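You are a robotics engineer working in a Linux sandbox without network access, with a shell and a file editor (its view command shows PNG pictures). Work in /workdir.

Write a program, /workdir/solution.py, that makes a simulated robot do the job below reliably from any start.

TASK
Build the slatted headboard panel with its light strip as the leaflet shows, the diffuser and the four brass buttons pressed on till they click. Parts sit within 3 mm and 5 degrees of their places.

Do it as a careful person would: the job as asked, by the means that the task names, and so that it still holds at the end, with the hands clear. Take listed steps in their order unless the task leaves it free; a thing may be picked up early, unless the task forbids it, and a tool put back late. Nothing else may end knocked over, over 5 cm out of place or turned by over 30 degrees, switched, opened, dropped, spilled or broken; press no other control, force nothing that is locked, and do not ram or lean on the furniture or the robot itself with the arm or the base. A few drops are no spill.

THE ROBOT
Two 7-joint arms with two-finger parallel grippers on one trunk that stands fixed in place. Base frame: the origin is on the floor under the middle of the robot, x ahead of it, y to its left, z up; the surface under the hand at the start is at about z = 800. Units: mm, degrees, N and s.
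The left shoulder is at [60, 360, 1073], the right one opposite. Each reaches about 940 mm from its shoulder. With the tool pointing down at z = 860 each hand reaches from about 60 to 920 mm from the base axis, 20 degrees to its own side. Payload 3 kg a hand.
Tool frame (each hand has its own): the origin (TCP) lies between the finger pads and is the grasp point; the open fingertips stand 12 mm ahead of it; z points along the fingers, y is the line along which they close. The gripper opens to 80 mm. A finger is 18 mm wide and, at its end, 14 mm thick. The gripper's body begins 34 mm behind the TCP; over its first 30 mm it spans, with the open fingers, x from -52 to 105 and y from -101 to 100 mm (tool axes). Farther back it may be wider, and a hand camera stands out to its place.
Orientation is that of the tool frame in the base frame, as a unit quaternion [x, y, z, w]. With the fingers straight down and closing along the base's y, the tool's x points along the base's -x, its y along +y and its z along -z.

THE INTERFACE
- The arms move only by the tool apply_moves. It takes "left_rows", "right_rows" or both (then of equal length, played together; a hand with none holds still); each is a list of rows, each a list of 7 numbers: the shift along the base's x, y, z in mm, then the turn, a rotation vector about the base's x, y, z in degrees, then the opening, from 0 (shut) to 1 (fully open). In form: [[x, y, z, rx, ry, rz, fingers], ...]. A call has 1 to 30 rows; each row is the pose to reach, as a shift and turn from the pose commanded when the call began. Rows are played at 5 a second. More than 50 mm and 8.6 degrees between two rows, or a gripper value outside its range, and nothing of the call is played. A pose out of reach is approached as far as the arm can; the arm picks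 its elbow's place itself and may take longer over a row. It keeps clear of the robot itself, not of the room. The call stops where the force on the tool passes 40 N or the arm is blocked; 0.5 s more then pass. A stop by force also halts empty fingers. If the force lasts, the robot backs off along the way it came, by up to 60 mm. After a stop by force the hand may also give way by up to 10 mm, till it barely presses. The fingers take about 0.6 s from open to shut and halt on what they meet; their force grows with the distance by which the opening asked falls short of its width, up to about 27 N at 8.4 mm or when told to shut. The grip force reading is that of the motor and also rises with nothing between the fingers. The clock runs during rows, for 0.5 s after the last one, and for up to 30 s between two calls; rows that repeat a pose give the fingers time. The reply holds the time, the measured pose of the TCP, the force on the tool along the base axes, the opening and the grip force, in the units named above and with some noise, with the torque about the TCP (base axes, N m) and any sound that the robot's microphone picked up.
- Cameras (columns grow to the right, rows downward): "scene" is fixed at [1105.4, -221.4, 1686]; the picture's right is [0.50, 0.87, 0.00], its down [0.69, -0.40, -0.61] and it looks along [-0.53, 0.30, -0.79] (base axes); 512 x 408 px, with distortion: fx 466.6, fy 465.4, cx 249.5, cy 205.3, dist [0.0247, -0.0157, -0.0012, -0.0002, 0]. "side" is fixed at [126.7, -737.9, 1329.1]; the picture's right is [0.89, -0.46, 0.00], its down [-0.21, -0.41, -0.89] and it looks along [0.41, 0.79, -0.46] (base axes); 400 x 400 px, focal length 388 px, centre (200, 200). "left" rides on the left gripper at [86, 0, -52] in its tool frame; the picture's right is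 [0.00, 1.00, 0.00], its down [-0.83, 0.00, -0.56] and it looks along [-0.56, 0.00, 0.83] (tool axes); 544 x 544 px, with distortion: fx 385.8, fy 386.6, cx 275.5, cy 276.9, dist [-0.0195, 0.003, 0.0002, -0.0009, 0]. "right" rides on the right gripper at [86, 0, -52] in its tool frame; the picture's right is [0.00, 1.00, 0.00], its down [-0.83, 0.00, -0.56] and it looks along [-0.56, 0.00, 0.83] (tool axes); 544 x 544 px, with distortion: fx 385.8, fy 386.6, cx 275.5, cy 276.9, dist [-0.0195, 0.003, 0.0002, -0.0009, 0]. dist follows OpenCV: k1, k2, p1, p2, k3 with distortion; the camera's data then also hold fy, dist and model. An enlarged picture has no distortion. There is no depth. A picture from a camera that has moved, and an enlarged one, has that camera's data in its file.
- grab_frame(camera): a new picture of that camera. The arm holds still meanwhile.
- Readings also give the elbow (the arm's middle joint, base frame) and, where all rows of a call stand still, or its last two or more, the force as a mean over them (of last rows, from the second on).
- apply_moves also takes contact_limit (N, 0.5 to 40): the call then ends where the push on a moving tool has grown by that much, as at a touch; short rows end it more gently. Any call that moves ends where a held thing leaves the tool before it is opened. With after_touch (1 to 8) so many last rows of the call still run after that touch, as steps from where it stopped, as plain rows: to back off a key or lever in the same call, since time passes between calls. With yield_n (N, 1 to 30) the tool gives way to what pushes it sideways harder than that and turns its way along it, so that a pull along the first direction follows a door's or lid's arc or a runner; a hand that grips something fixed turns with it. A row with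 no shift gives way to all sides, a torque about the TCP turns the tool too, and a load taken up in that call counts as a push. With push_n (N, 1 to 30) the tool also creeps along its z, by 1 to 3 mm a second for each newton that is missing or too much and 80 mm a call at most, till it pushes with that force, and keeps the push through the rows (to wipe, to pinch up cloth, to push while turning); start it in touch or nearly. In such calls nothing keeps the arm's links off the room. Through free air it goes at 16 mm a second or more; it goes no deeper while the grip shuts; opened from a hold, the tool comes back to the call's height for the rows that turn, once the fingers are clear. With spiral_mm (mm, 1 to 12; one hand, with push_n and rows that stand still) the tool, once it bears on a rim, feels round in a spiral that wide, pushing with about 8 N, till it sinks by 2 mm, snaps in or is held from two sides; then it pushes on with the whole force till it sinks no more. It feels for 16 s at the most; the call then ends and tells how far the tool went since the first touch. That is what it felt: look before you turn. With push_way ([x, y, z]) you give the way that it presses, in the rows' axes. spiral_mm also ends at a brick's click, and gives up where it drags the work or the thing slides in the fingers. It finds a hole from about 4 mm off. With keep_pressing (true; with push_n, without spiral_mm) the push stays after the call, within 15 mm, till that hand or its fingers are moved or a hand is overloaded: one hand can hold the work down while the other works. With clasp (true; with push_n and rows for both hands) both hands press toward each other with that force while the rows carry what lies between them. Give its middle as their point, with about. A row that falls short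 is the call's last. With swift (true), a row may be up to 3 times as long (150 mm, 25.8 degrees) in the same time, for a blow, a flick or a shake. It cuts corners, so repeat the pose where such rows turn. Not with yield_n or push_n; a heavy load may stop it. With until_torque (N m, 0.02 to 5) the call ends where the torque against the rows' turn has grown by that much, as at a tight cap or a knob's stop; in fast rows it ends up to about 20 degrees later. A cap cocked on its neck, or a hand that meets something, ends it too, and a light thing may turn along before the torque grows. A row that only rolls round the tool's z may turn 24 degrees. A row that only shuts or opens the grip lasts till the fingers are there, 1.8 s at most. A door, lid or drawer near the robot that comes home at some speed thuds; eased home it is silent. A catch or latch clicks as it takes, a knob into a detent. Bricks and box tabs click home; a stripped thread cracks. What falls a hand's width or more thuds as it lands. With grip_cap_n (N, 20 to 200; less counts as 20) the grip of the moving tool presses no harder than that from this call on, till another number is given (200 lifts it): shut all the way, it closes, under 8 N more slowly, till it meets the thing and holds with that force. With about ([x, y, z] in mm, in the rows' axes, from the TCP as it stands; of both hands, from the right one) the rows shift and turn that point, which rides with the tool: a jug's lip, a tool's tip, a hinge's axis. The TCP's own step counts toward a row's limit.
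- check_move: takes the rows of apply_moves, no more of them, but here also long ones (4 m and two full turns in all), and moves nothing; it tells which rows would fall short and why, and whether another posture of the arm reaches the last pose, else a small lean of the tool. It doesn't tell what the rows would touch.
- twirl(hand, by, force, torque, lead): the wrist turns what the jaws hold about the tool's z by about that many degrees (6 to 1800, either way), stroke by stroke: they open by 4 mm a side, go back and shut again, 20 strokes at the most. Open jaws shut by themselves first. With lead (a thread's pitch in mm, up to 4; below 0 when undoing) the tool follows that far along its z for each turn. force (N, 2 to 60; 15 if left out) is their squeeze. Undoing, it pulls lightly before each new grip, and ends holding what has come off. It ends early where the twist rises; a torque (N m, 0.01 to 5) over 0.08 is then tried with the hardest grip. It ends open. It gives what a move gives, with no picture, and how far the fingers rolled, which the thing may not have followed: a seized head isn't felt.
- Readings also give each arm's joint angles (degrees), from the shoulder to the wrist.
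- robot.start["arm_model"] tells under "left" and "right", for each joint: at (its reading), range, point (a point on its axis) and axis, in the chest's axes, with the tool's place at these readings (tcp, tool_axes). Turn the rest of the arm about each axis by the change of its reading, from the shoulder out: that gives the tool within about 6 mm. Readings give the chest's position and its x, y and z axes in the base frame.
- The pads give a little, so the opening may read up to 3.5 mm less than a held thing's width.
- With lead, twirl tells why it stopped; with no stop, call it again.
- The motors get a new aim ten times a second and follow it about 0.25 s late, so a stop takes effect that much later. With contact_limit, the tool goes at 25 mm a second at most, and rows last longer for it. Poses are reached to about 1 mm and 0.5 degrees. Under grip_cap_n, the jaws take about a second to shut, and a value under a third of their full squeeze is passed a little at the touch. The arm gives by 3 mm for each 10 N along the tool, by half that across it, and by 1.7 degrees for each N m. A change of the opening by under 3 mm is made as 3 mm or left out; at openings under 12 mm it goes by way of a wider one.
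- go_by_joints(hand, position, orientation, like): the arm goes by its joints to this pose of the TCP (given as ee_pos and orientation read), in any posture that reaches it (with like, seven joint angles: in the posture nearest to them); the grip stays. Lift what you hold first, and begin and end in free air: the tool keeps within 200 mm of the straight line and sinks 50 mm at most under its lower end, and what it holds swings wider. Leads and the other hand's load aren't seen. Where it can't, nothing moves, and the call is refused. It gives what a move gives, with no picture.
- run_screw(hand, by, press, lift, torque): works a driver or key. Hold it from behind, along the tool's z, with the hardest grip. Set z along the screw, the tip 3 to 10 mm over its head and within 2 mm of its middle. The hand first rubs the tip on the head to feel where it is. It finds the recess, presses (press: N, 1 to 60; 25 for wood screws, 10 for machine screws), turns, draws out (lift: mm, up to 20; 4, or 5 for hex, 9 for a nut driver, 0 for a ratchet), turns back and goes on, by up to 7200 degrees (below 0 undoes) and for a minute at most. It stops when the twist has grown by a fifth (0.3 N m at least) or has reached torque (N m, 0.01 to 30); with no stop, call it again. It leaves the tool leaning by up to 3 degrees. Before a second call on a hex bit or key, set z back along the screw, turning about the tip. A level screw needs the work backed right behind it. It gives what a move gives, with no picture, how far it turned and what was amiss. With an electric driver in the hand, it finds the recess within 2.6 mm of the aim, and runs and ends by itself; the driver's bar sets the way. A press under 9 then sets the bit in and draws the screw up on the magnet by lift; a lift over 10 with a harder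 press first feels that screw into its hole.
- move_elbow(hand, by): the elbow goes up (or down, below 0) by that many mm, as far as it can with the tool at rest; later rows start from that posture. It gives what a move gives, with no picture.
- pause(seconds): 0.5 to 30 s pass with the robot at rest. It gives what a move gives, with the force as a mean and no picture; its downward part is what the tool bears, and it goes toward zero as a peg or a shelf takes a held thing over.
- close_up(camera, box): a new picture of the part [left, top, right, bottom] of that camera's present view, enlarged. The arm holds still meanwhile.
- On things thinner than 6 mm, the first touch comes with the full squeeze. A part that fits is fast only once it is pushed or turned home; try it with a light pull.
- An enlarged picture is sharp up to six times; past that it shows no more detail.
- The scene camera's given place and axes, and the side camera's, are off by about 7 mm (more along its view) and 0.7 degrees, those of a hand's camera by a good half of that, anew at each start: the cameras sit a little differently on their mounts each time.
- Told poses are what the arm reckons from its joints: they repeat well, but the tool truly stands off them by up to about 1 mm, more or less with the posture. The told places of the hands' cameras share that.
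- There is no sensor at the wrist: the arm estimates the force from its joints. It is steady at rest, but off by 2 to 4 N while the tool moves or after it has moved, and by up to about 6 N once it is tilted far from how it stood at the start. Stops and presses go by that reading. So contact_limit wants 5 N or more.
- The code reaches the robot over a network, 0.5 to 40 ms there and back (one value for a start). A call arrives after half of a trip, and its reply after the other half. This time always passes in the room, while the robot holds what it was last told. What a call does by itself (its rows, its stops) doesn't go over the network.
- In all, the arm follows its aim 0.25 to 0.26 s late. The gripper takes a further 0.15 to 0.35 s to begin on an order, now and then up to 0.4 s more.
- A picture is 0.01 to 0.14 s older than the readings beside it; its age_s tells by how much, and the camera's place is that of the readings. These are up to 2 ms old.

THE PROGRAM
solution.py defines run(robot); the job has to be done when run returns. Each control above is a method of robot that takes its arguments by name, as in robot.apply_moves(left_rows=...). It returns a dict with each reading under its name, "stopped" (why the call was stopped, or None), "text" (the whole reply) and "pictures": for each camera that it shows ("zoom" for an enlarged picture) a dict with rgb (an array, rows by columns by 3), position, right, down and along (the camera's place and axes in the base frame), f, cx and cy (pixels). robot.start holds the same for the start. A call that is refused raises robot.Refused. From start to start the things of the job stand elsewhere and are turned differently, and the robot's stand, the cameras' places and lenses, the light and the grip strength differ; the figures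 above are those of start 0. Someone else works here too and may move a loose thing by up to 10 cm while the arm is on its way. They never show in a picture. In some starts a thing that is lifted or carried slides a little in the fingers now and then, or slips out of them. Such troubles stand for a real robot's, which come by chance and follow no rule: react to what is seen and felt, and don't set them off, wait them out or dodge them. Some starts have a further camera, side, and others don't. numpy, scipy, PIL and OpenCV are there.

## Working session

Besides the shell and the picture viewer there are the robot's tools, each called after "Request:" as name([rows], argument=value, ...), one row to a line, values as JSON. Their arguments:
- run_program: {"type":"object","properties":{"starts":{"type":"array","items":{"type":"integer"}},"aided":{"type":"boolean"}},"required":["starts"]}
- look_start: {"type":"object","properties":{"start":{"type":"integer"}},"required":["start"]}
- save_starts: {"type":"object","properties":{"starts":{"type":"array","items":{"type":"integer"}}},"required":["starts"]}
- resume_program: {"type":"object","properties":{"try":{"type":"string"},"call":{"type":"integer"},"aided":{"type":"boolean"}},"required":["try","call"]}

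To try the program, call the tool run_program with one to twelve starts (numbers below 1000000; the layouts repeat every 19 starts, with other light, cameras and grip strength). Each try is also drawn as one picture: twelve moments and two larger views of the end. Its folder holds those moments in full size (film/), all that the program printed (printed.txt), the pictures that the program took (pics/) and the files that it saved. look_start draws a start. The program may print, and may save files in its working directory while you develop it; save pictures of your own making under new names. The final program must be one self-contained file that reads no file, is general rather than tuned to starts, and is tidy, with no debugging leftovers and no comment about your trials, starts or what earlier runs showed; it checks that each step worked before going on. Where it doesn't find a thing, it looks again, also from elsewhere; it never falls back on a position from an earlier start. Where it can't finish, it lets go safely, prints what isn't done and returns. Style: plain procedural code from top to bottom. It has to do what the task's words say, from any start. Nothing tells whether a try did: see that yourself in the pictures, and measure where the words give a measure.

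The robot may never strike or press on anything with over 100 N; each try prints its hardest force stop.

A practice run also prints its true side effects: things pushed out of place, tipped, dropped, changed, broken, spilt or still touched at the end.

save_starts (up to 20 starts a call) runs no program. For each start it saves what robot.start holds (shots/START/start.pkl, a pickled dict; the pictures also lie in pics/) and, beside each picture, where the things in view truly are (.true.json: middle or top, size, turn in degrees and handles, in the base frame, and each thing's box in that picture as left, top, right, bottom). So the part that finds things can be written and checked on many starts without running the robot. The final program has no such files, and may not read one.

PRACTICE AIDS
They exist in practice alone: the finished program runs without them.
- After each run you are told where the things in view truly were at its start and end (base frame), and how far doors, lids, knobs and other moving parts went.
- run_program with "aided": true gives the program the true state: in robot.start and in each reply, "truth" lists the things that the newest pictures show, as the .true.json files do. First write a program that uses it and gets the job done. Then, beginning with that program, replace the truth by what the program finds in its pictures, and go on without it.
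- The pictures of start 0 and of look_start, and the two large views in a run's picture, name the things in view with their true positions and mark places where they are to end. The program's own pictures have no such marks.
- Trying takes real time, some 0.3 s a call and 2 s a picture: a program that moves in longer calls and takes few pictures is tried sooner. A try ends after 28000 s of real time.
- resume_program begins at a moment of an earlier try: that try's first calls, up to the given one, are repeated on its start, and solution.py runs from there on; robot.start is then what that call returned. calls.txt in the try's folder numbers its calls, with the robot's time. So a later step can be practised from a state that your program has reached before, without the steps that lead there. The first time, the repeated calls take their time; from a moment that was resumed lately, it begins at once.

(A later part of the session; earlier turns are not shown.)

```bash
cd /workdir; cat src/e_find.py src/f_buttons.py; cat dbg.py
```

```text
# ---------------------------------------------------------------- the bench as a relief map

CELL = 2.0
MAP_CORNER = np.array([-500.0, -900.0])
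MAP_CELLS = (550, 900)
TALL_THINGS = 330.0  # the far side of the bench, from this x on
KEEP_OUT = (((TALL_THINGS, -900), (600, 900)), ((40, -900), (600, -630)))  # where the workshop's tools stand


def make_thing(kind, pose):
    """The misses of a part are the poses at which taking it has failed."""
    return {'kind': kind, 'pose': pose, 'placed': False, 'misses': []}


def skin(boxes, step):
    """Points all over the faces of these boxes."""
    points = []
    for low, high in boxes:
        axes = [np.linspace(a, b, int(np.ceil((b - a) / step)) + 1) for a, b in zip(low, high)]
        points += [lattice(*[axis[[0, -1]] if i == flat else axis for i, axis in enumerate(axes)]) for flat in range(3)]
    return np.vstack(points)


def cells(points):
    index = np.rint((points[..., :2] - MAP_CORNER) / CELL).astype(int)
    return tuple(np.clip(index[..., axis], 0, MAP_CELLS[axis] - 1) for axis in (0, 1))


def relief(things):
    """The height of the highest surface in each cell."""
    heights = np.full(MAP_CELLS, TABLE_LEVEL, np.float32)
    for thing in things:
        for low, high in SHAPES[thing['kind']]['boxes']:
            corners = apply(thing['pose'], lattice(*zip(low, high)))
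            for face in ((0, 1, 3, 2), (4, 5, 7, 6), (0, 1, 5, 4), (2, 3, 7, 6), (0, 2, 6, 4), (1, 3, 7, 5)):
                raise_face(heights, corners[list(face)])
    return heights


def raise_face(heights, corners):
    normal = np.cross(corners[1] - corners[0], corners[3] - corners[0])
    if abs(normal[2]) < 0.2 * length(normal):
        return
    rows, columns = cells(corners)
    window = heights[rows.min():rows.max() + 1, columns.min():columns.max() + 1]
    inside = np.zeros(window.shape, np.uint8)
    cv2.fillConvexPoly(inside, np.stack([columns - columns.min(), rows - rows.min()], 1).astype(np.int32), 1)
    x, y = ((np.indices(window.shape).T + [rows.min(), columns.min()]) * CELL + MAP_CORNER - corners[0, :2]).T
    level = np.minimum(corners[0, 2] - (normal[0] * x + normal[1] * y) / normal[2], corners[:, 2].max())
    np.maximum(window, np.where(inside, level, TABLE_LEVEL), out=window)


def stance(kind, pose):
    """The part's frame rolled in quarter turns till z points up, and the part's size along those axes."""
    quarter = int(np.argmax([(pose @ turn(x=90 * count))[2, 2] for count in range(4)]))
    size = SHAPES[kind]['size']
    return pose @ turn(x=90 * quarter), size[[0, 2, 1]] if quarter % 2 else size


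LEANS = lattice(range(-30, 31, 3), range(-24, 25))
LEAN_TURNS = Rotation.from_euler('xy', LEANS, degrees=True).as_matrix()


def resting_pose(heights, frame, size):
    """How a bar of this size would come to lie, with the place and heading of the frame."""
    flat = shift(*frame[:2, 3]) @ turn(z=heading(frame[:, 0]))
    sole = lattice(np.linspace(-0.49, 0.49, 41), [-0.42, 0, 0.42], [-0.5]) * size
    floor = heights[cells(apply(flat, sole))]
    if np.ptp(floor) < 0.5:
        return shift(z=floor.max() + size[2] / 2) @ flat
    soles = apply(flat, sole @ LEAN_TURNS.transpose(0, 2, 1))
    levels = (heights[cells(soles)] - soles[..., 2]).max(1)
    best = np.argmin(levels + 0.02 * abs(LEANS).sum(1))
    return shift(z=levels[best]) @ flat @ turn(y=LEANS[best, 1]) @ turn(x=LEANS[best, 0])


# ---------------------------------------------------------------- finding the parts
# A shade is (brightness, redness, yellowness) in logarithms, relative to the work board.

SHADES = {
    'table': ((-0.1, 0.20, 0.15), (0.55, 0.04, 0.04)),
    'board': ((-0.2, 0.0, 0.0), (0.70, 0.04, 0.04)),
    'panel': ((-0.95, 0.11, 0.05), (0.20, 0.06, 0.06)),
    'batten': ((-0.68, 0.12, 0.06), (0.30, 0.05, 0.05)),
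    'channel': ((-0.1, 0.12, 0.05), (0.45, 0.055, 0.055)),
    'strip': ((0.42, 0.10, 0.12), (0.34, 0.12, 0.30)),
    'diffuser': ((0.53, 0.07, 0.04), (0.32, 0.07, 0.07)),
    'oak slat': ((-0.1, 0.34, 0.46), (0.45, 0.08, 0.10)),
    'walnut slat': ((-0.70, 0.32, 0.17), (0.40, 0.085, 0.085)),
    'rail': ((-0.1, 0.34, 0.46), (0.45, 0.08, 0.10)),
}
BAR_FAMILIES = (('rail', 'batten'), ('oak slat', 'walnut slat', 'channel', 'diffuser'), ('strip',))
WIDE_WINDOW = np.kron(np.ones((9, 9)), np.diag([1, 0, 0, 0]))[:-3, :-3]
DOUBTFUL, SURE = 0.45, 0.7  # grades of clarity


def colours_at(views, points, others=()):
    """The colours of the points, once for each view that shows them."""
    return [sample(view['image'], project(view, points)[None])[0][in_sight(view, points, others)] for view in views]


def board_colour(views):
    return np.median(np.vstack(colours_at(views, lattice([-122, -128, -134], range(-100, 101, 10), [BOARD_LEVEL]))), 0)


def shade_of(view, colours):
    red, green, blue = np.moveaxis(np.log((np.maximum(colours, 0) + 3) / (STATE['tint'][view['hand']] + 3)), -1, 0)
    return np.stack([(red + green + blue) / 3, red - green, green - blue], -1)


def shades_at(views, points, others):
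    return np.vstack([shade_of(view, colours) for view, colours in zip(views, colours_at(views, points, others))])


def likeness(shades, name):
    """From 0 to 1. A wood looks richer in the shade and paler under a glare."""
    mean, spread = np.array(SHADES[name])
    expected = mean * (1 - (shades[..., :1] - mean[0]) * [0, 0.4, 0.4] * name.endswith(('slat', 'rail')))
    return (1 / (1 + (((shades - expected) / spread) ** 2).sum(-1) ** 2 / 16)).astype(np.float32)


def off_board(points):
    return (abs(points[..., :2] - [-40, 0]) - [170, 450]).max(-1)


def on_bench(points, margin=0):
    return (points[..., 0] > -208) & (points[..., 0] < TALL_THINGS - margin) & (abs(points[..., 1]) < 620)


def over_panel(point):
    return (abs(point[:2]) < [125, 170]).all()


def foreground(view, middle, half, others):
    """How unlike the bare floor each point around the middle looks, the points, and which are in sight.

    Known things are left out. In a look at the panel, the bars seated on it count as floor.
    """
    is_floor = [over_panel(middle) and other['placed'] and other['kind'] in SHADES for other in others]
    masks = [other for other, floor in zip(others, is_floor) if not floor]
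    image, points, seen = top_view(view, (*middle[:2], 0), half, CELL, masks)
    shades = shade_of(view, cv2.blur(image, (2, 2)))
    on_board = off_board(ground_point(view, points, BOARD_LEVEL))
    on_panel = (abs(points[..., :2]) - [105, 150]).max(-1)
    sheen = np.clip(percentile_filter(shades[..., 0], 30, footprint=WIDE_WINDOW) - SHADES['panel'][0][0], -0.4, 0.5)
    bare = [likeness(shades, 'table') * (on_board > -5), likeness(shades, 'board') * (on_board < 5) * (on_panel > -5),
            likeness(shades - sheen[..., None] * [1, 0, 0], 'panel') * (on_panel < 5)]
    for bar in compress(others, is_floor):
        bounds = np.array([[-0.5], [0.5]]) * SHAPES[bar['kind']]['size']
        covered = behind(points.reshape(-1, 3), view['eye'][:3, 3], bar['pose'], bounds[None], 2)
        bare.append(likeness(shades, bar['kind']) * covered.reshape(seen.shape))
    return ((1 - np.max(bare, 0)) * seen * on_bench(points)).astype(np.float32), points, seen


def spot_bars(view, odd, points, size, heights):
    """Rough poses of the patches of this size in a foreground map."""
    centre, long, wide = (len(odd) - 1) / 2, int(size[0] / CELL), int(size[1] / CELL)
    best, best_yaw = np.zeros(odd.shape), np.zeros(odd.shape)
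    for yaw in np.arange(0, 180, 480 / size[0]):
        spin = cv2.getRotationMatrix2D((centre, centre), -yaw, 1)
        turned = cv2.warpAffine(odd, spin, odd.shape)
        inner, flank, cap = (cv2.blur(turned, kernel) for kernel in ((wide, long), (3, long), (wide, 6)))
        flanks = np.roll(flank, wide // 2 + 7, 1) + np.roll(flank, -wide // 2 - 7, 1)
        caps = np.roll(cap, long // 2 + 7, 0) + np.roll(cap, -long // 2 - 7, 0)
        score = cv2.warpAffine(inner - 0.3 * flanks - 0.2 * caps, spin, odd.shape, flags=cv2.WARP_INVERSE_MAP | 1)
        best_yaw[score > best] = yaw
        best = np.maximum(best, score)
    poses, tips = [], [(-size[0] / 2, 0, 0), (size[0] / 2, 0, 0)]
    while best.max() > 0.35 and len(poses) < 12:
        peak = np.unravel_index(best.argmax(), best.shape)
        flat = shift(*points[peak]) @ turn(z=best_yaw[peak])
        local = abs(apply(inverse(flat), points))
        best[(local[..., 0] < 0.6 * size[0]) & (local[..., 1] < 0.5 * size[1] + 8)] = 0
        ends = apply(flat, tips)
        for _ in range(3):
            pose = resting_pose(heights, shift(*ends.mean(0)) @ turn(z=heading(ends[1] - ends[0])), size)
            ends = ground_point(view, ends, apply(pose, tips)[:, 2:])
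        poses.append(pose)
    return poses


def colour_match(views, kind, pose, others=()):
    """How well (0 to 1) the upper face has this kind's colour."""
    frame, size = stance(kind, pose)
    across = 0.36 if kind == 'strip' else 0.15
    points = apply(frame, lattice(np.linspace(-0.46, 0.46, 25), [-across, across], [0.5]) * size)
    match = likeness(shades_at(views, points, others), kind)
    return match.mean() if len(match) > 5 else 0.0


def fit_resting(views, kind, pose, heights, others=()):
    """Fits a bar that lies on the side that it lies on in this pose: across, lengthwise, then all over."""
    for give in ((0, 3.5, 0, 0, 0, 2), (12, 0, 0, 0, 0, 0), (1, 1.2, 0.5, 0.5, 0.2, 0.6)):
        frame, size = stance(kind, pose)
        pose = resting_pose(heights, frame, size) @ inverse(frame) @ pose
        if kind == 'rail' and pose[2, 1] < -0.7:  # on its lip, a rail leans
            pose = shift(z=-4.9) @ pose @ turn(x=16.4)
        frame = stance(kind, pose)[0]
        if tilt_of(frame) > 0.5 and give[1]:
            give = np.add(give, (0, 0, 1, 3, 0.7, 0))
        spread = abs(np.kron(np.eye(2), (inverse(pose) @ frame)[:3, :3])) @ give
        pose = search_pose(views, kind, pose, spread, others)
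    return polish_pose(views, kind, pose, spread, others)


def fit_leaning(views, kind, pose, others):
    """Fits a bar free of the floor, rolled about its upper face. The new pose has to be much the clearer."""
    best, best_merit = pose, clarity(views, kind, pose, others) + 0.13
    pivot = shift(*0.4 * stance(kind, pose)[1][2] * pose[2, :3])
    for roll, side in product((0, -28, 28), (0, 90, 180, 270)) if 0.43 < best_merit < 0.83 else ():
        start = pose @ pivot @ turn(x=roll) @ inverse(pivot) @ turn(x=side)
        trial = fit_pose(views, kind, start, (4, 3.5, 3.5, 8, 2, 1.5), others)
        merit = clarity(views, kind, trial, others)
        if merit > best_merit:
            best, best_merit = trial, merit
    return best


def fit_bar(views, kind, rough, heights, others=()):
    """Tries the bar on each of its sides, and free of the floor where that fits poorly."""
    frame = stance(kind, rough)[0]
    best, best_merit = rough, 0.0
    for roll in (0, 90, -90, 180, 0):
        for yaw in (0, 180) if kind == 'rail' else (0,):
            pose = fit_resting(views, kind, frame @ turn(z=yaw) @ turn(x=roll), heights, others)
            merit = clarity(views, kind, pose, others) - 0.03 * (roll != 0) - 0.03 * (roll == 180)
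            if merit > best_merit:
                best, best_merit = pose, merit
        if not 0.25 < best_merit < 0.82:
            return best
        frame = stance(kind, best)[0]
    return fit_leaning(views, kind, best, others)


def overlap(a, b):
    """The share of a's axis that runs through b."""
    axis = lattice(np.linspace(-0.45, 0.45, 15), [0], [0]) * SHAPES[a['kind']]['size']
    axis = apply(inverse(b['pose']) @ a['pose'], axis)
    return (abs(axis) < SHAPES[b['kind']]['size'] / 2 + [0, 4, 2]).all(1).mean()


def rated_bar(views, kind, pose, heights, others):
    """A bar counts for less where its colour is off, or where nothing known bears it."""
    pose = likelier_way_up(views, kind, pose, others)
    colour, surface = colour_match(views, kind, pose, others), apply(pose, skin(SHAPES[kind]['boxes'], 4))
    afloat = (surface[:, 2] - heights[cells(surface)]).min() > 5
    merit = clarity(views, kind, pose, others) * min(colour + 0.3, 1) * (0.8 if afloat else 1)
    return {**make_thing(kind, pose), 'colour': colour, 'clarity': merit}


def rough_bars(view, kinds, middle, half, heights, others):
    """The patches that have the size and the colour of bars of these kinds."""
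    (odd, points, _), roughs = foreground(view, middle, half, others), []
    for family in BAR_FAMILIES:
        wanted = [kind for kind in family if kind in kinds]
        for pose in spot_bars(view, odd, points, SHAPES[wanted[-1]]['size'], heights) if wanted else ():
            roughs += [make_thing(kind, pose) for kind in wanted if colour_match([view], kind, pose) > 0.4]
    return roughs


def find_bars(views, kinds, middle, half, known, hints):
    """The bars that the views show around the middle or near the hints, apart from the known things."""
    heights, others, guesses, found = relief([*STATE['fixed'], *known]), [*STATE['screens'], *known], [], []
    for hint in hints:
        if over_panel(hint['pose'][:3, 3]):
            pose = fit_pose(views, hint['kind'], hint['pose'], (5, 2, 2, 2, 1, 1), others)
            pose = fit_leaning(views, hint['kind'], pose, others)
            guesses.append(rated_bar(views, hint['kind'], pose, heights, others))
    for rough in [rough for view in views for rough in rough_bars(view, kinds, middle, half, heights, others)] + hints:
        if not any(guess['clarity'] > 0.8 and overlap(rough, guess) > 0.6 for guess in guesses):
            pose = fit_bar(views, rough['kind'], rough['pose'], heights, others)
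            guesses.append(rated_bar(views, rough['kind'], pose, heights, others))
    STATE['dbg'] = guesses  #DBG
    for guess in sorted(guesses, key=lambda guess: -guess['clarity'] - 0.2 * guess['colour']):
        is_new = all(overlap(guess, other) <= 0.3 for other in [*found, *known])
        if is_new and on_bench(guess['pose'][:3, 3]) and guess['clarity'] > DOUBTFUL and guess['colour'] > 0.5:
            found.append(guess)
    return found


def brass(shades):
    """From 0 to 1. Oak in the shade is as yellow as brass, but much redder."""
    _, red, yellow = np.moveaxis(shades, -1, 0)
    match = np.clip((yellow - 0.45) / 0.2, 0, 1) * np.clip((yellow - 2 * red + 0.08) / 0.12, 0, 1) * (red > 0.1)
    return match.astype(np.float32)


def brass_view(view):
    """The view with its colours weighed so that brass stands out and its glints don't."""
    image = (shade_of(view, view['image']) * [20, 30, 100]).astype(np.float32)
    return {**view, 'image': image, 'faint': 3 + 2 * np.median(length(np.diff(image, axis=1)))}


def spot_buttons(view, middle, half, others):
    """Points on the lines of sight to round, brass-coloured patches."""
    image, points, seen = top_view(view, (*middle[:2], BOARD_LEVEL), half, 1.0, others)
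    match = brass(shade_of(view, image)) * seen * on_bench(points, 60)
    radius = length(lattice(*[range(-18, 19)] * 2)).reshape(37, 37)
    disc, ring = radius < 8.5, (radius > 14) & (radius < 18)
    score = cv2.filter2D(match, -1, (disc / disc.sum() - ring / ring.sum()).astype(np.float32))
    spots = []
    while score.max() > 0.4 and len(spots) < 8:
        spots.append(points[np.unravel_index(score.argmax(), score.shape)])
        score[length(points - spots[-1]) < 15] = 0
    return spots


def fit_button(views, place, others=()):
    """Tries the button standing, lying, leaning and upside down. Returns the best pose."""
    leans = [(0, 0), (180, 0)] + [(lean, yaw) for lean in (45, 90, 135) for yaw in range(0, 360, 45)]
    best, best_merit = shift(*place), -np.inf
    for lean, yaw in leans:
        pose = shift(*place) @ turn(z=yaw) @ turn(y=lean)
        pose = search_pose(views, 'button', pose, (2, 2, 2, 0, 0, 0), others)
        give = 1 if lean % 180 == 0 else 15
        pose = polish_pose(views, 'button', pose, (2, 2, 2, give, give, 0), others, (3, 2, 1.2, 0.8))
        merit = evidence(views, 'button', pose, others) + 2 * (lean == 0)
        if merit > best_merit:
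            best, best_merit = pose, merit
    return best


def find_buttons(views, middle, half, known):
    """The buttons that the views show around the middle, apart from the known things."""
    heights, others = relief([*STATE['fixed'], *known]), [*STATE['screens'], *known]
    heights = np.maximum(heights, cv2.morphologyEx(heights, cv2.MORPH_CLOSE, np.ones((9, 9))) - 4)  # it wedges in a gap
    masks = [other for other in others if other['kind'] != 'button' and not (other['placed'] and over_panel(middle))]
    tinted, found = [brass_view(view) for view in views], []

    def is_new(points, distance):
        buttons = [other for other in [*found, *known] if other['kind'] == 'button']
        return all(length(points - other['pose'][:3, 3]).min() > distance for other in buttons)

    for view in views:
        for spot in spot_buttons(view, middle, half, masks):
            sight = ground_point(view, spot, np.arange(70.0, TABLE_LEVEL, -1)[:, None])
            if not is_new(sight, 9):
                continue
            rests = abs(sight[:, 2] - 8 - heights[cells(sight)]) < 0.6
            place = sight[np.argmax(rests if rests.any() else sight[:, 2] - 8 < heights[cells(sight)])]
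            button = make_thing('button', fit_button(tinted, place, others))
            button['clarity'] = clarity(tinted, 'button', button['pose'], others)
            shades = shades_at(views, button['pose'][:3, 3] + lattice(*[(-4, 0, 4)] * 3), others)
            if button['clarity'] > 0.5 and share(brass(shades)) > 0.6 and is_new(button['pose'][:3, 3], 11):
                found.append(button)
    return found


def edge_views(kind, views):
    return [brass_view(view) for view in views] if kind == 'button' else views




# ---- development aids
import pickle, base64, zlib, time
np.set_printoptions(precision=2, suppress=True, linewidth=220)
CALLS = [0]
def dbg(*a):
    line = ' '.join(['[%d]' % CALLS[0]] + [str(round(float(x), 2) if isinstance(x, (float, np.floating)) else x) for x in a])
    open('log.txt', 'a').write(line + '\n')
def dbg_text():
    return [l for l in STATE['reply']['text'].split('\n') if not l.startswith(('left_', 'right_', 'chest', 'time_s')) and 'joints allow' not in l]
def dbg_reply(hand, options):
    extra = [l for l in STATE['reply']['text'].split('\n') if 'heard' in l.lower()]
    if extra: dbg('  SOUND', extra)
    if STATE['reply']['stopped']: open('stops.txt', 'a').write('%d %s %s\n' % (CALLS[0], options, STATE['reply']['stopped']))
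    open('joints.txt', 'a').write('%d %s %s %s\n' % (CALLS[0], hand, ' '.join('%.0f' % a for a in reading(hand, 'joint angles')), ' '.join('%.0f' % a for a in tool_pose(hand)[:3, 3])))
def dbg_part(tag, p):
    dbg(tag, p['kind'], p['pose'][:3, 3].round(1), 'yaw %.1f tilt %.1f clarity %.2f' % (heading(p['pose'][:, 0]), tilt_of(p['pose']), p['clarity']))
def dbg_parts(tag):
    now = ['%s(%d,%d,%d|%.2f)' % (p['kind'][:3], *p['pose'][:3, 3], p['clarity']) for p in STATE['parts'] if not p['placed']]
    dbg(tag, len(now), ' '.join(n for n in now if n not in STATE.get('listed', ()))); STATE['listed'] = now
def dbg_offset(aim, kind, attempt):
    o = OPT.get('offset', {}).get(kind)
    return aim @ shift(o[0], o[1]) @ turn(z=o[2]) if o and attempt == 0 else aim
def dbg_save(tag, **k):
    open('%s_%04d.pkl' % (tag, CALLS[0]), 'wb').write(pickle.dumps({'parts': STATE['parts'], **k}))
def dbg_hover(view, part, pose):
    dbg_save('hover', part=part, pose=pose, views=[view['call']])
def dbg_check(views, part, seat):
    dbg_save('check', part=part, seat=seat, views=[v['call'] for v in views])
_snap = snap
def snap(hand):
    view = _snap(hand)
    view['call'] = CALLS[0]
    rgb = STATE['reply']['pictures'][hand]['rgb']
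    open('view_%04d.pkl' % CALLS[0], 'wb').write(pickle.dumps({**{k: v for k, v in view.items() if k != 'image'}, 'sum': int(rgb[::7, ::7].sum()), 'tint': STATE['tint']}))
    return view
_survey = survey
def survey():
    return 'state' in OPT or _survey()
class Counting:
    def __init__(s, r): s.r = r; s.start = r.start; s.Refused = r.Refused
    def __getattr__(s, n):
        f = getattr(s.r, n)
        def g(**k):
            CALLS[0] += 1
            return f(**k)
        return g
def dbg_checkpoint(index, end=False):
    d = {k: v for k, v in STATE.items() if k not in ('robot', 'dbg')}
    d['reply'] = {k: v for k, v in d['reply'].items() if k not in ('pictures', 'truth')}
    open('state_%02d.z' % (99 if end else index), 'wb').write(zlib.compress(pickle.dumps((CALLS[0], index, d))))
    STATE['step'] = index
    dbg('==== step', index, STEPS[index][0] if index < len(STEPS) else 'end', 'cpu %.0f' % time.process_time())
    return index >= OPT.get('stop', 99)
def dbg_resume():
    STATE['robot'] = Counting(STATE['robot'])
    if 'state' not in OPT: return None
    CALLS[0], index, d = pickle.loads(zlib.decompress(base64.b64decode(OPT['state'])))
    STATE.update(d)
    if 'at' in OPT:
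        CALLS[0] = OPT['at']; STATE['reply'] = STATE['robot'].start; STATE['aim'] = {h: tool_pose(h) for h in HANDS}
        STATE['hand'] = min(HANDS, key=lambda h: length(tool_pose(h)[:2, 3]))
    return index
```

```bash
cd /workdir; ls runs | grep 032; ls runs/032_start150 | head -30; cat steps.py; python steps.py 032_start150 10 | cut -c1-220 | head -70
```

```text
032_start140
032_start145
032_start146
032_start147
032_start148
032_start149
032_start150
032_start151
032_start152
032_start153
032_start154
032_start155
calls.txt
check_0089.pkl
check_0123.pkl
check_0150.pkl
check_0174.pkl
check_0224.pkl
check_0250.pkl
check_0276.pkl
check_0300.pkl
check_0325.pkl
film
film.png
hover_0079.pkl
hover_0113.pkl
hover_0138.pkl
hover_0164.pkl
hover_0188.pkl
hover_0214.pkl
hover_0240.pkl
hover_0264.pkl
hover_0290.pkl
hover_0315.pkl
hover_0358.pkl
hover_0380.pkl
hover_0386.pkl
hover_0393.pkl
hover_0395.pkl
hover_0417.pkl
hover_0424.pkl
hover_0431.pkl
import sys,re,glob
run,a=sys.argv[1],int(sys.argv[2]); n=int(sys.argv[3]) if len(sys.argv)>3 else 60; skip=int(sys.argv[4]) if len(sys.argv)>4 else 0
L=open(glob.glob(f'/workdir/runs/{run}*/log.txt')[0]).read().split('\n'); i=[k for k,l in enumerate(L) if f'==== step {a} ' in l][0]
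out=[re.sub(r'\s+',' ',l)[:170] for l in L[i:] if not re.search(r'hover miss|  miss |UNWIND|last look|  assembly|  gap ',l)]
print('\n'.join(out[skip:skip+n])); print(len(out))
[325] ==== step 10 walnut slat cpu 194
[330] inspect walnut slat [195.5 279.5 -10.2] yaw 135.2 tilt 1.4 clarity 0.81
[330] MAKE ROOM walnut slat None [ 6.47 -24.15 0. ] False
[334] SLIDE [ 6.47 -24.15 0. ] True touch -0.21 [1.1, 0.9, 0.5]
[335] SHORT left [202. 251. 12.] 4.3 0.3 [] [-9.5, 43.6, 23.7, 93.8, -22.6, 47.2, -66.2] 117.45
[336] slid [ 8.87 -26.35 -0.31] [1.0, 2.7, 0.7]
[341] inspect walnut slat [205.1 254.1 -10.2] yaw 135.2 tilt 1.8 clarity 0.82
[343] pick walnut slat left cost 5.42 leeway 16 hold [-0. 0. 13.5] pitch 0.0 fix [0.1 0.18 0.3 ] 0.27 support 0.88 75
[351] SHORT left [-0. 72. 69.] 4.09 1.91 [] [12.7, 18.0, 20.4, 124.8, -10.7, 38.9, 42.3] 113.9
[354] SHORT left [-0. 72. 69.] 4.53 1.58 [] [12.6, 18.2, 20.3, 124.6, -10.7, 39.0, 42.0] 113.9
[355] aside walnut slat [-30. 230. 1.5] 0.0
[358] hold change [ 0.06 -0.08 -0.83] [ 0.23 -0.44 0.77] merit 0.75 1.2
[359] lowered [ 0.43 -0.35 0.07] [-0.1, 1.6, 4.9] False
[365] scan 7 wal(-29,229,1|0.82)
[369] inspect walnut slat [-29.4 229.7 2.3] yaw -0.7 tilt 0.4 clarity 0.76
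[371] pick walnut slat left cost 1.39 leeway 16 hold [-8. 0. 13.5] pitch 0.0 fix [-0.2 -0.58 -0.56] 0.13 support 0.78 76
[380] hold change [ 0.4 -0.4 -0.38] [ 0.01 -1.84 0.03] merit 0.68 20
[382] NOT IN 35.14
[386] hold change [ 0.17 -0.43 1.36] [ 0.06 -4.37 0.32] merit 0.56 20
[389] NOT IN 37.39
[393] hold change [ 1.27 -0.08 -0.99] [-0.16 -6.58 -0.04] merit 0.61 20
[393] UNSUITED 12.8 [-6.53 0.9 13.29] 19.4
[393] aside walnut slat [-30. 230. 1.5] 0.0
[395] hold change [-0.31 0.55 -1.43] [-0.17 0.89 -0.27] merit 0.66 20
[396] lowered [-0.13 0.06 0.45] [0.9, 0.1, 2.3] True
[402] scan 7 wal(-30,230,1|0.76)
[406] inspect walnut slat [-29.8 230.2 1.4] yaw -0.2 tilt 1.6 clarity 0.74
[408] pick walnut slat left cost 1.58 leeway 16 hold [-8. 0. 13.5] pitch 0.0 fix [-0.18 -0. 0.07] 0.56 support 0.74 76
[417] hold change [ 0.08 -0.35 -0.07] [-0.3 -2.55 -0.25] merit 0.68 20
[420] NOT IN 35.26
[424] hold change [ 0.5 0.29 -0.72] [-0.19 -5.46 -0. ] merit 0.66 20
[427] NOT IN 35.44
[431] hold change [ 1.62 0.01 -2.15] [-0.01 -6.8 -0.23] merit 0.56 20
[434] NOT IN 34.22
[436] aside walnut slat [-30. 230. 1.5] 0.0
[437] SHORT left [-21. 230. 51.] 15.9 0.53 ['stopped in row 7 (left hand): the held thing left the tool; the commanded pose is now the measured one'] [6.9, 11.2, 10.4, 13
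[437] LOST walnut slat [-30.78 230.39 52.45] 0.0
[443] scan 7 wal(-24,215,1|0.77)
[447] scan 7 
[451] inspect walnut slat [-24.9 216. 1.3] yaw 1.4 tilt 1.8 clarity 0.80
[453] pick walnut slat left cost 1.38 leeway 16 hold [-8. 0. 13.5] pitch 0.0 fix [-0.39 0.42 0.21] 0.33 support 0.75 76
[462] hold change [-0.05 -0.04 -0.63] [-0.18 -2.68 -0.05] merit 0.71 20
[465] NOT IN 35.24
[469] hold change [ 0.43 -0.76 0.85] [ 0.27 -4.05 0.3 ] merit 0.56 20
[472] NOT IN 36.3
[476] hold change [ 1.49 0.01 -1.1 ] [-0.44 -5.69 -0.13] merit 0.59 20
[479] NOT IN 35.89
[482] aside walnut slat [-30. 230. 1.5] 0.0
[484] hold change [ 0.86 0.52 -2.57] [-0.21 -6.24 0.12] merit 0.69 20
[485] lowered [0.49 0.56 0.59] [0.8, 0.5, 4.8] False
[491] scan 7 wal(-29,230,2|0.80)
[495] inspect walnut slat [-29.7 230.7 1.6] yaw -0.2 tilt 1.7 clarity 0.74
[497] pick walnut slat left cost 1.58 leeway 16 hold [-8. 0. 13.5] pitch 0.0 fix [-0.67 0.3 0.07] 0.43 support 0.73 75
[505] hold change [ 0.1 -0. -0.46] [-0.24 -3.15 -0.12] merit 0.75 5
[508] NOT IN 35.36
[512] hold change [ 0.88 -0.08 -1.26] [-0.29 -6.06 0.07] merit 0.61 20
[515] NOT IN 34.81
[519] hold change [ 1.25 -0.23 0. ] [ 0.26 -5.48 0.08] merit 0.6 20
[522] NOT IN 35.81
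[524] aside walnut slat [-30. 230. 1.5] 0.0
172
```

```bash
cd /workdir; export OMP_NUM_THREADS=1; sed -n 322,362p runs/032_start150/calls.txt | cut -c1-250; awk '$1>=322 && $1<=360' runs/032_start150/joints.txt; awk '$1>=322 && $1<=360' runs/032_start150/stops.txt | cut -c1-200; ls runs/032_start150/view_03[2-6]*; cat sv2.py; ls runs/032_start150/film; grep -n "assembly" runs/032_start150/log.txt | sed -n 14,28p
```

```text
322 626.8 s apply_moves
323 626.8 s grab_frame
324 629.9 s apply_moves
325 629.9 s grab_frame
326 634.7 s apply_moves
327 638.2 s apply_moves
328 638.2 s grab_frame
329 641.2 s apply_moves
330 641.3 s grab_frame
331 653.4 s apply_moves
332 654.3 s apply_moves
333 656.0 s apply_moves
334 658.6 s apply_moves
335 661.7 s apply_moves
336 662.8 s apply_moves
337 663.8 s apply_moves
338 665.8 s apply_moves
339 665.9 s grab_frame
340 668.7 s apply_moves
341 668.7 s grab_frame
342 673.4 s apply_moves
343 673.5 s grab_frame
344 674.9 s apply_moves
345 675.8 s apply_moves
346 678.3 s apply_moves
347 679.9 s apply_moves
348 681.2 s apply_moves
349 682.5 s apply_moves
350 684.8 s apply_moves
351 685.9 s apply_moves
352 687.0 s apply_moves
353 688.0 s apply_moves
354 689.2 s apply_moves
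355 690.3 s apply_moves
356 693.5 s apply_moves
357 694.6 s apply_moves
358 694.7 s grab_frame
359 698.5 s apply_moves
360 700.0 s apply_moves
361 700.9 s apply_moves
362 703.2 s apply_moves
322 right 67 6 -37 129 5 47 37 -10 -70 147
324 right 59 6 -30 128 3 47 -43 -3 -81 147
326 right 12 -46 -42 131 -29 87 2 -200 -619 356
327 left -1 19 14 111 -13 45 47 151 255 146
329 left -7 28 22 80 -16 84 -27 183 292 241
331 left -13 39 25 98 -21 48 -69 196 280 45
332 left -13 39 25 98 -21 48 -69 195 280 46
333 left -13 41 24 98 -22 46 -68 195 279 24
334 left -12 42 24 98 -22 46 -68 195 278 15
335 left -10 44 24 94 -23 47 -66 204 253 15
336 left -10 44 24 94 -22 47 -66 204 253 15
337 left -10 41 25 94 -21 50 -67 205 253 46
338 left -11 18 21 98 -8 67 -33 160 298 234
340 left 3 20 12 108 -12 46 47 158 232 147
342 left -7 39 21 95 -20 49 -22 205 253 48
344 left -7 39 21 95 -20 49 -22 205 254 48
345 left -7 39 21 95 -20 48 -22 205 254 48
346 left -6 43 20 95 -21 44 -21 204 254 3
347 left -6 43 20 95 -21 44 -21 204 254 3
348 left -6 42 20 95 -20 45 -22 204 253 17
349 left -7 39 21 96 -19 48 -23 204 254 48
350 left 13 18 20 125 -11 39 42 1 76 69
351 left 13 18 20 125 -11 39 42 0 76 69
352 left 13 18 20 125 -11 39 43 -0 76 69
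353 left 13 18 20 125 -11 39 42 1 76 69
354 left 13 18 20 125 -11 39 42 1 76 69
355 left 12 18 20 125 -10 39 42 1 77 69
356 left 2 7 16 144 -4 28 22 -29 229 49
357 left 2 7 16 144 -4 28 22 -29 229 49
359 left 4 12 14 144 -9 23 25 -30 229 16
360 left 4 12 14 144 -9 23 25 -30 229 16
334 {'contact_limit': 6} stopped in row 9 (left hand): the force on the tool changed by as much as was asked; the commanded pose now lies on the row's line, as far along as the tool got
runs/032_start150/view_0323.pkl
runs/032_start150/view_0325.pkl
runs/032_start150/view_0328.pkl
runs/032_start150/view_0330.pkl
runs/032_start150/view_0339.pkl
runs/032_start150/view_0341.pkl
runs/032_start150/view_0343.pkl
runs/032_start150/view_0358.pkl
runs/032_start150/view_0363.pkl
runs/032_start150/view_0365.pkl
runs/032_start150/view_0367.pkl
runs/032_start150/view_0369.pkl
from off import *
import sys
ims=[]
for a in sys.argv[1:]:
    r,c=a.split(':'); run=[os.path.basename(d) for d in glob.glob('runs/'+r+'*')][0]; N=vnums(run)
    n=min(N,key=lambda k:abs(k-int(c))); im=sview(run,n)['rgb'].copy(); cv2.putText(im,r[-3:]+':'+str(n),(5,20),0,.7,(255,255,0),2); ims.append(im)
sheet(ims,3 if len(ims)>4 or len(ims)==3 else 2,'v/a.png')
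00_0s.png
01_66s.png
02_135s.png
03_184s.png
04_268s.png
05_369s.png
06_511s.png
07_710s.png
08_976s.png
09_1145s.png
10_1344s.png
11_1559s.png
104:[264]   assembly [-1.32  1.85  0.44] -0.04 0.67
107:[276]   assembly [-1.07 -0.14  0.26] 0.01 0.72
115:[290]   assembly [-1.4   0.03  0.58] 0.04 0.68
118:[300]   assembly [-1.02  0.05  0.5 ] -0.03 0.77
126:[315]   assembly [-1.43 -0.31  0.59] -0.17 0.74
129:[325]   assembly [-1.12 -0.26  0.19] -0.05 0.8
152:[380]   assembly [-1.89 -4.34  0.7 ] -0.11 0.26
155:[386]   assembly [ 0.26 -4.28  0.73] 0.11 0.24
168:[417]   assembly [-0.23 -4.22  0.62] -0.05 0.25
171:[424]   assembly [-1.33 -5.15  0.  ] 0.09 0.24
174:[431]   assembly [-0.36 -6.09 -0.06] -0.16 0.26
186:[462]   assembly [ 1.34 -3.26  1.56] -0.2 0.25
189:[469]   assembly [-1.78 -5.11 -0.14] 0.24 0.25
192:[476]   assembly [ 1.42 -4.88 -0.14] 0.14 0.24
203:[505]   assembly [-0.5  -4.86  0.  ] -0.05 0.26
```

```bash
cd /workdir; export OMP_NUM_THREADS=1; python sv2.py 032_start150:325 032_start150:328 032_start150:330 032_start150:339 032_start150:341 032_start150:343
```

```text
(no output)
```

View /workdir/v/a.png

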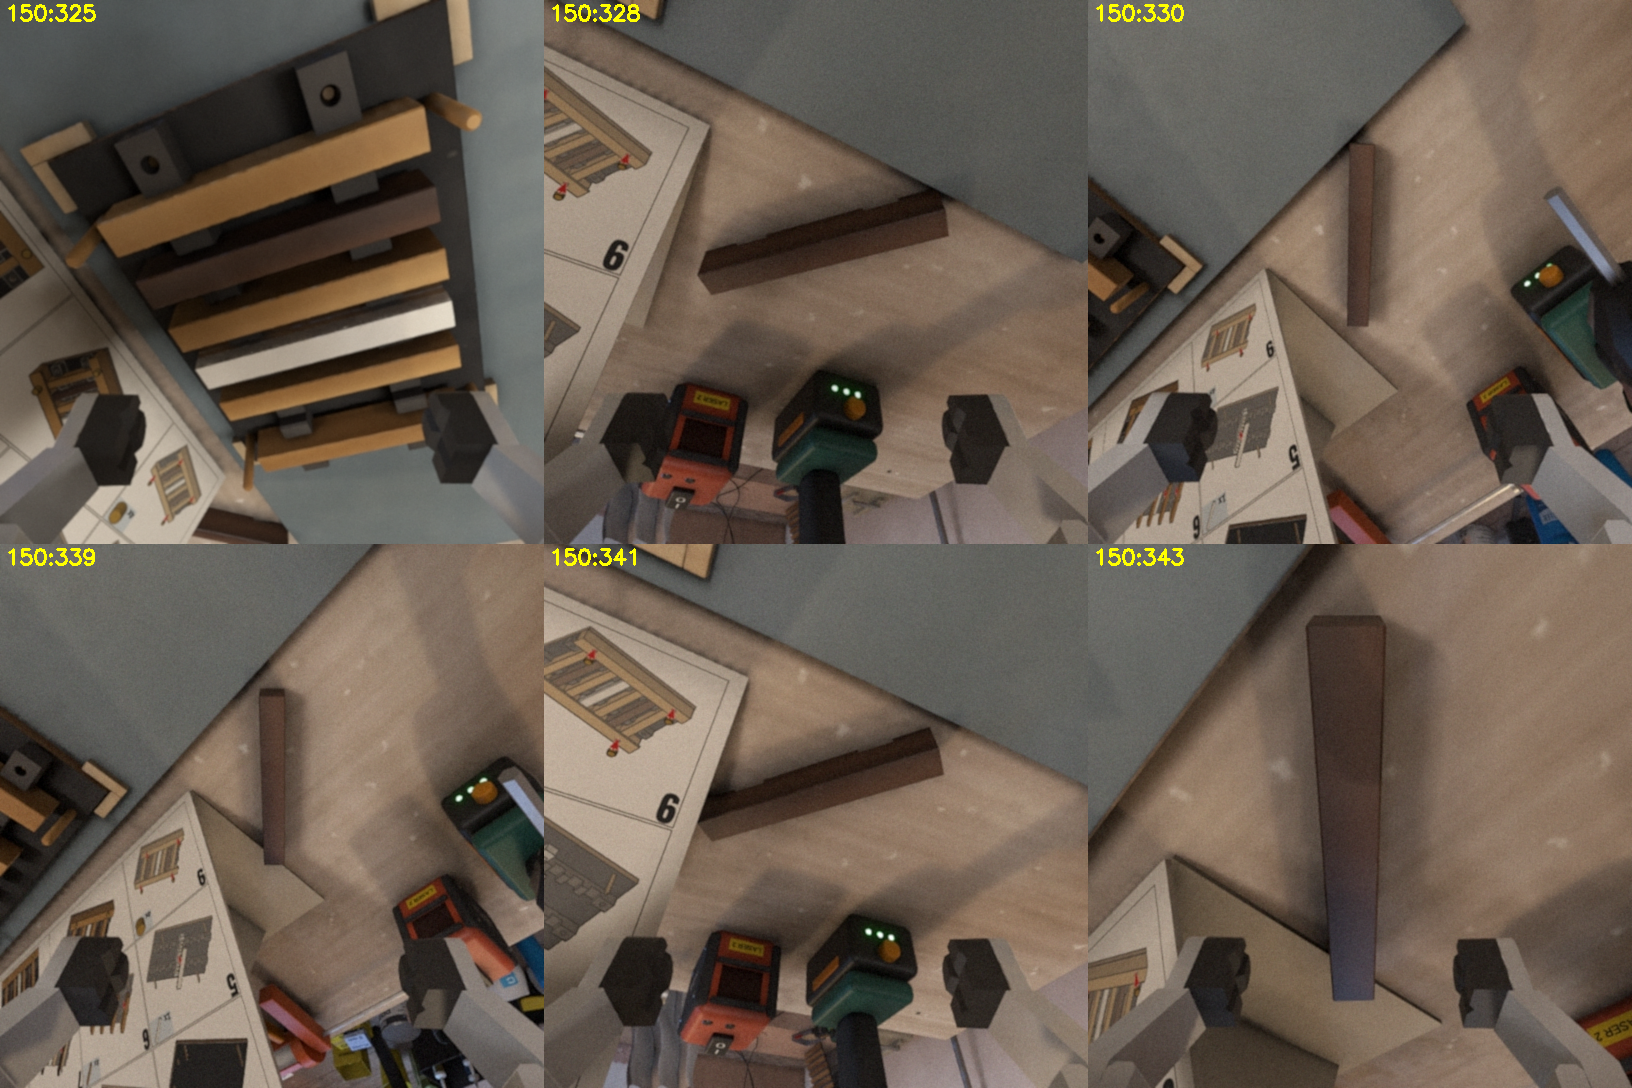

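```bash
cd /workdir; export OMP_NUM_THREADS=1; python sv2.py 032_start150:358 032_start150:363 032_start150:365 032_start150:380; python - <<'E'
import cv2,numpy as np
a=[cv2.imread('/workdir/runs/032_start150/film/'+n) for n in ('06_511s.png','07_710s.png')]
print(a[0].shape)
cv2.imwrite('/workdir/v/b.png',np.hstack(a))
E
```

```text
(400, 640, 3)
```

View /workdir/v/a.png

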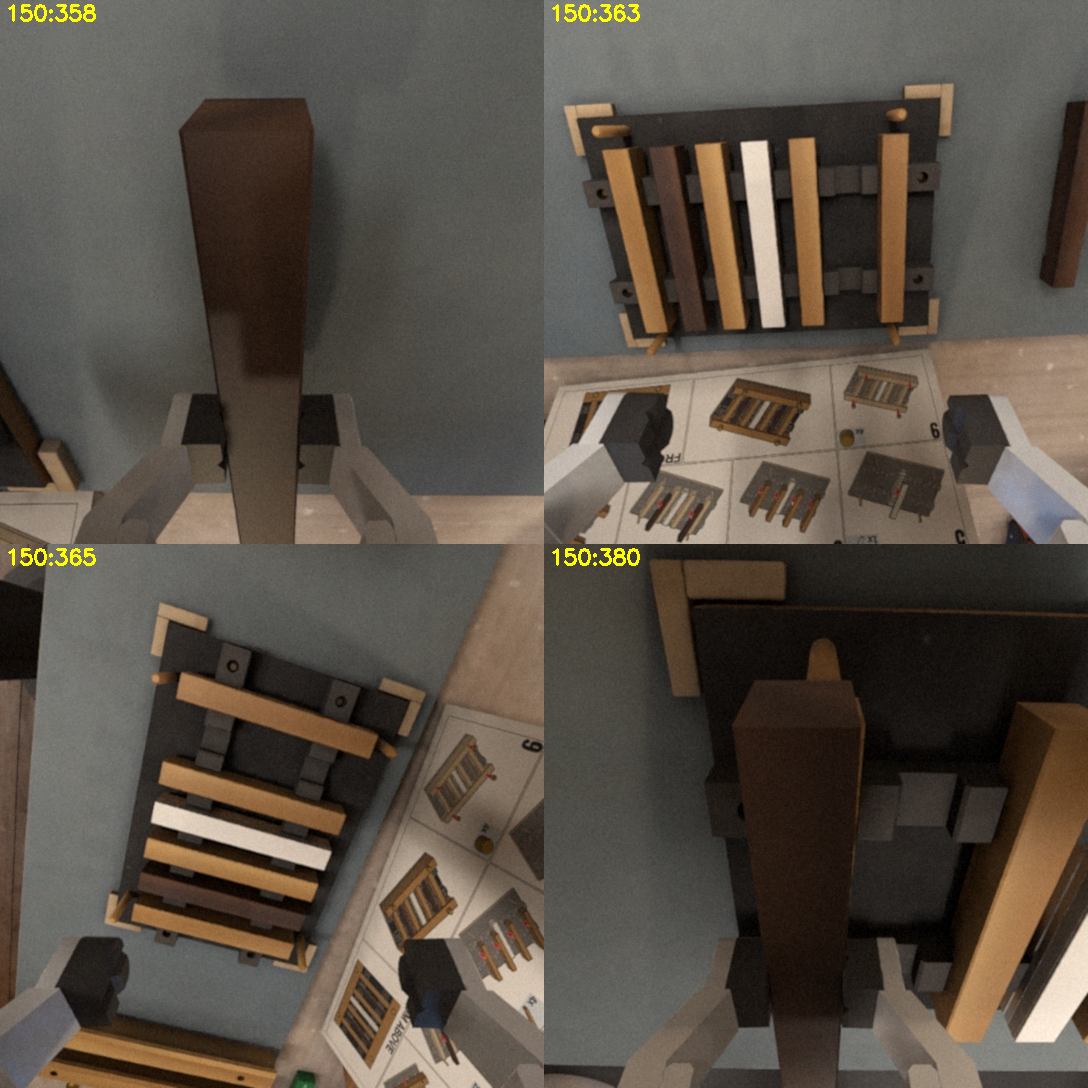

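View /workdir/v/b.png

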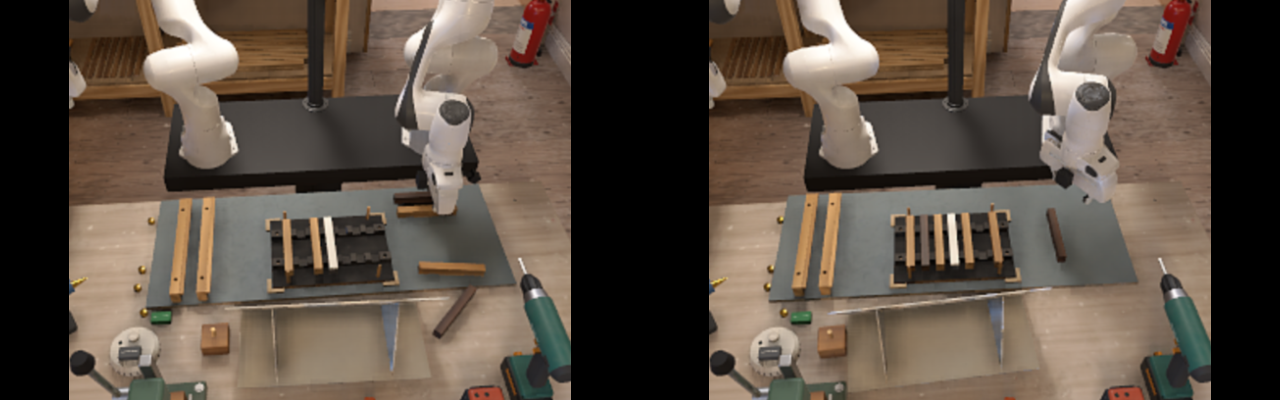

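```bash
cd /workdir; export OMP_NUM_THREADS=1; cat off.py ed.py build.py | head -90
```

```text
import glob,time
import tools
from tools import *
for f in sorted(glob.glob('/workdir/src/[a-z]_*.py')): exec(compile(open(f).read(),f,'exec'))
np.set_printoptions(precision=2,suppress=True,linewidth=200)
CAMT=shift(86,0,-52); CAMT[:3,:3]=np.array([[0,1,0],[-0.8268,0,-0.5625],[-0.5625,0,0.8268]]).T
def mk(h,p,g):
    v=make_view(h,p,None,g); v['tool']=v['told']@inverse(CAMT); v['rgb']=p['rgb']; return v
def draw(v,things,scale=1.0,others=()):
    im=cv2.resize(v['rgb'],None,fx=scale,fy=scale,interpolation=cv2.INTER_CUBIC)
    for t in things:
        E=visible_edges(v,t['kind'],t['pose'],others)
        for a in project(v,apply(t['pose'],E[:,:3])): cv2.circle(im,(int((a[0]+.5)*scale),int((a[1]+.5)*scale)),0 if scale<1.4 else 1,(0,255,0),-1)
    return im
KIND={'notched batten':'batten','oak capping rail':'rail','walnut slat':'walnut slat','oak slat':'oak slat','aluminium light channel':'channel','light strip':'strip','opal diffuser':'diffuser','brass cover button':'button'}
import os
CAL=pickle.load(open('/workdir/v/cal.pkl','rb')) if os.path.exists('/workdir/v/cal.pkl') else None
def setup(l):
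    S=tools.survey(l); STATE['mount'],P=CAL[l]; STATE['frame']={h:inverse(P[h]) for h in HANDS}
    STATE['tint']={h:board_colour(views(S,'cal',h)) for h in HANDS}; STATE['parts']=[]; STATE['fixed']=[make_thing(k,np.eye(4)) for k in('panel','jig')]
    return S
def views(S,tag,h=None): return [mk(hh,p,g) for t,hh,p,g in S['log'] if t==tag and h in(None,hh)]
def compare(S,th):
    c=[(length(np.array(t['centre'])-S['C']-th['pose'][:3,3]),i) for i,t in enumerate(S['T']) if KIND[t['name']]==th['kind']]
    d,i=min(c); t=S['T'][i]
    return i,d,th['pose'][:3,3]-(np.array(t['centre'])-S['C']),tilt_of(th['pose']),t['tilt']
import zlib
def dbg(*a): print(*a)
def dbg_part(*a): pass
def dbg_parts(*a): pass
def dbg_save(*a,**k): pass
def dbg_check(*a): pass
def dbg_hover(*a): pass
def restore(run,step):
    f=glob.glob(f'/workdir/runs/{run}*/state_{int(step):02d}.z')[0]
    c,i,d=pickle.loads(zlib.decompress(open(f,'rb').read())); STATE.clear(); STATE.update(d); return c
def rview(run,n,gap=80):
    f=glob.glob(f'/workdir/runs/{run}*/pics/{n:03d}_*.png')[0]
    return mk(f[:-4].split('_')[-1],pic(f),gap)
def rnums(run): return [int(f.split('/')[-1].split('_')[0]) for f in pics(run)]
def callpics(run):
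    d=glob.glob(f'/workdir/runs/{run}*')[0]
    calls=[l.split() for l in open(d+'/calls.txt') if 'grab_frame' in l]
    return {int(c[0]):f for c,f in zip(calls,pics(run))}
def cview(run,call,gap=80):
    f=callpics(run)[call]; v=mk(f[:-4].split('_')[-1],pic(f),gap); v['call']=call; return v
def ray(v,px):
    d=np.array([*((np.array(px)-v['centre'])/v['focal']),1]); return v['eye'][:3,3],v['eye'][:3,:3]@d
_SUMS={}
def sview(run,c):
    d=glob.glob(f'/workdir/runs/{run}*')[0]
    if run not in _SUMS:
        f=d+'/sums.pkl'
        if not os.path.exists(f): pickle.dump({int(rd(p)[::7,::7].sum()):p for p in pics(run) if p.endswith(('left.png','right.png'))},open(f,'wb'))
        _SUMS[run]=pickle.load(open(f,'rb'))
    v=pickle.load(open(d+'/view_%04d.pkl'%c,'rb')); v['rgb']=rd(_SUMS[run][v['sum']]); v['image']=cv2.GaussianBlur(v['rgb'].astype(np.float32),(0,0),0.7); return v
def vnums(run): return sorted(int(f[-8:-4]) for f in glob.glob(f'/workdir/runs/{run}*/view_*.pkl'))
def sub(f,a,b,n=1):
    s=open('/workdir/src/'+f).read(); assert s.count(a)>=1,(f,a); open('/workdir/src/'+f,'w').write(s.replace(a,b) if n==0 else s.replace(a,b,n))
def func(f,name,new):
    """replace a top-level function"""
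    import re
    s=open('/workdir/src/'+f).read(); i=s.index('def '+name+'('); m=re.search(r'\n\n\n(?=\S)|\n*\Z',s[i:]); j=i+m.start()
    open('/workdir/src/'+f,'w').write(s[:i]+new.strip('\n')+s[j:])
"""build.py [final] [stop=N] [resume=RUN:STEP] [extra=FILE] [key=value]"""
import sys,glob,base64,pickle,zlib
src=''.join(open(f).read() for f in sorted(glob.glob('/workdir/src/[a-z]_*.py')))
opt=dict(a.split('=') for a in sys.argv[1:] if '=' in a)
if 'final' in sys.argv: src=''.join(l for l in src.splitlines(True) if not l.rstrip().endswith('#DBG'))
else:
    O={k:eval(v) for k,v in opt.items() if k not in('resume','extra')}
    if 'resume' in opt:
        run,step=opt['resume'].split(':'); f=glob.glob(f'/workdir/runs/{run}*/state_{int(step):02d}.z')[0]
        b=open(f,'rb').read(); O['state']=base64.b64encode(b).decode(); print('resume',f.split('/')[3],'call',pickle.loads(zlib.decompress(b))[0])
    src+=open('/workdir/dbg.py').read()+'OPT = %r\n'%O
    if 'extra' in opt: src+=open(opt['extra']).read()
open('/workdir/solution.py','w').write(src); compile(src,'solution.py','exec')
```

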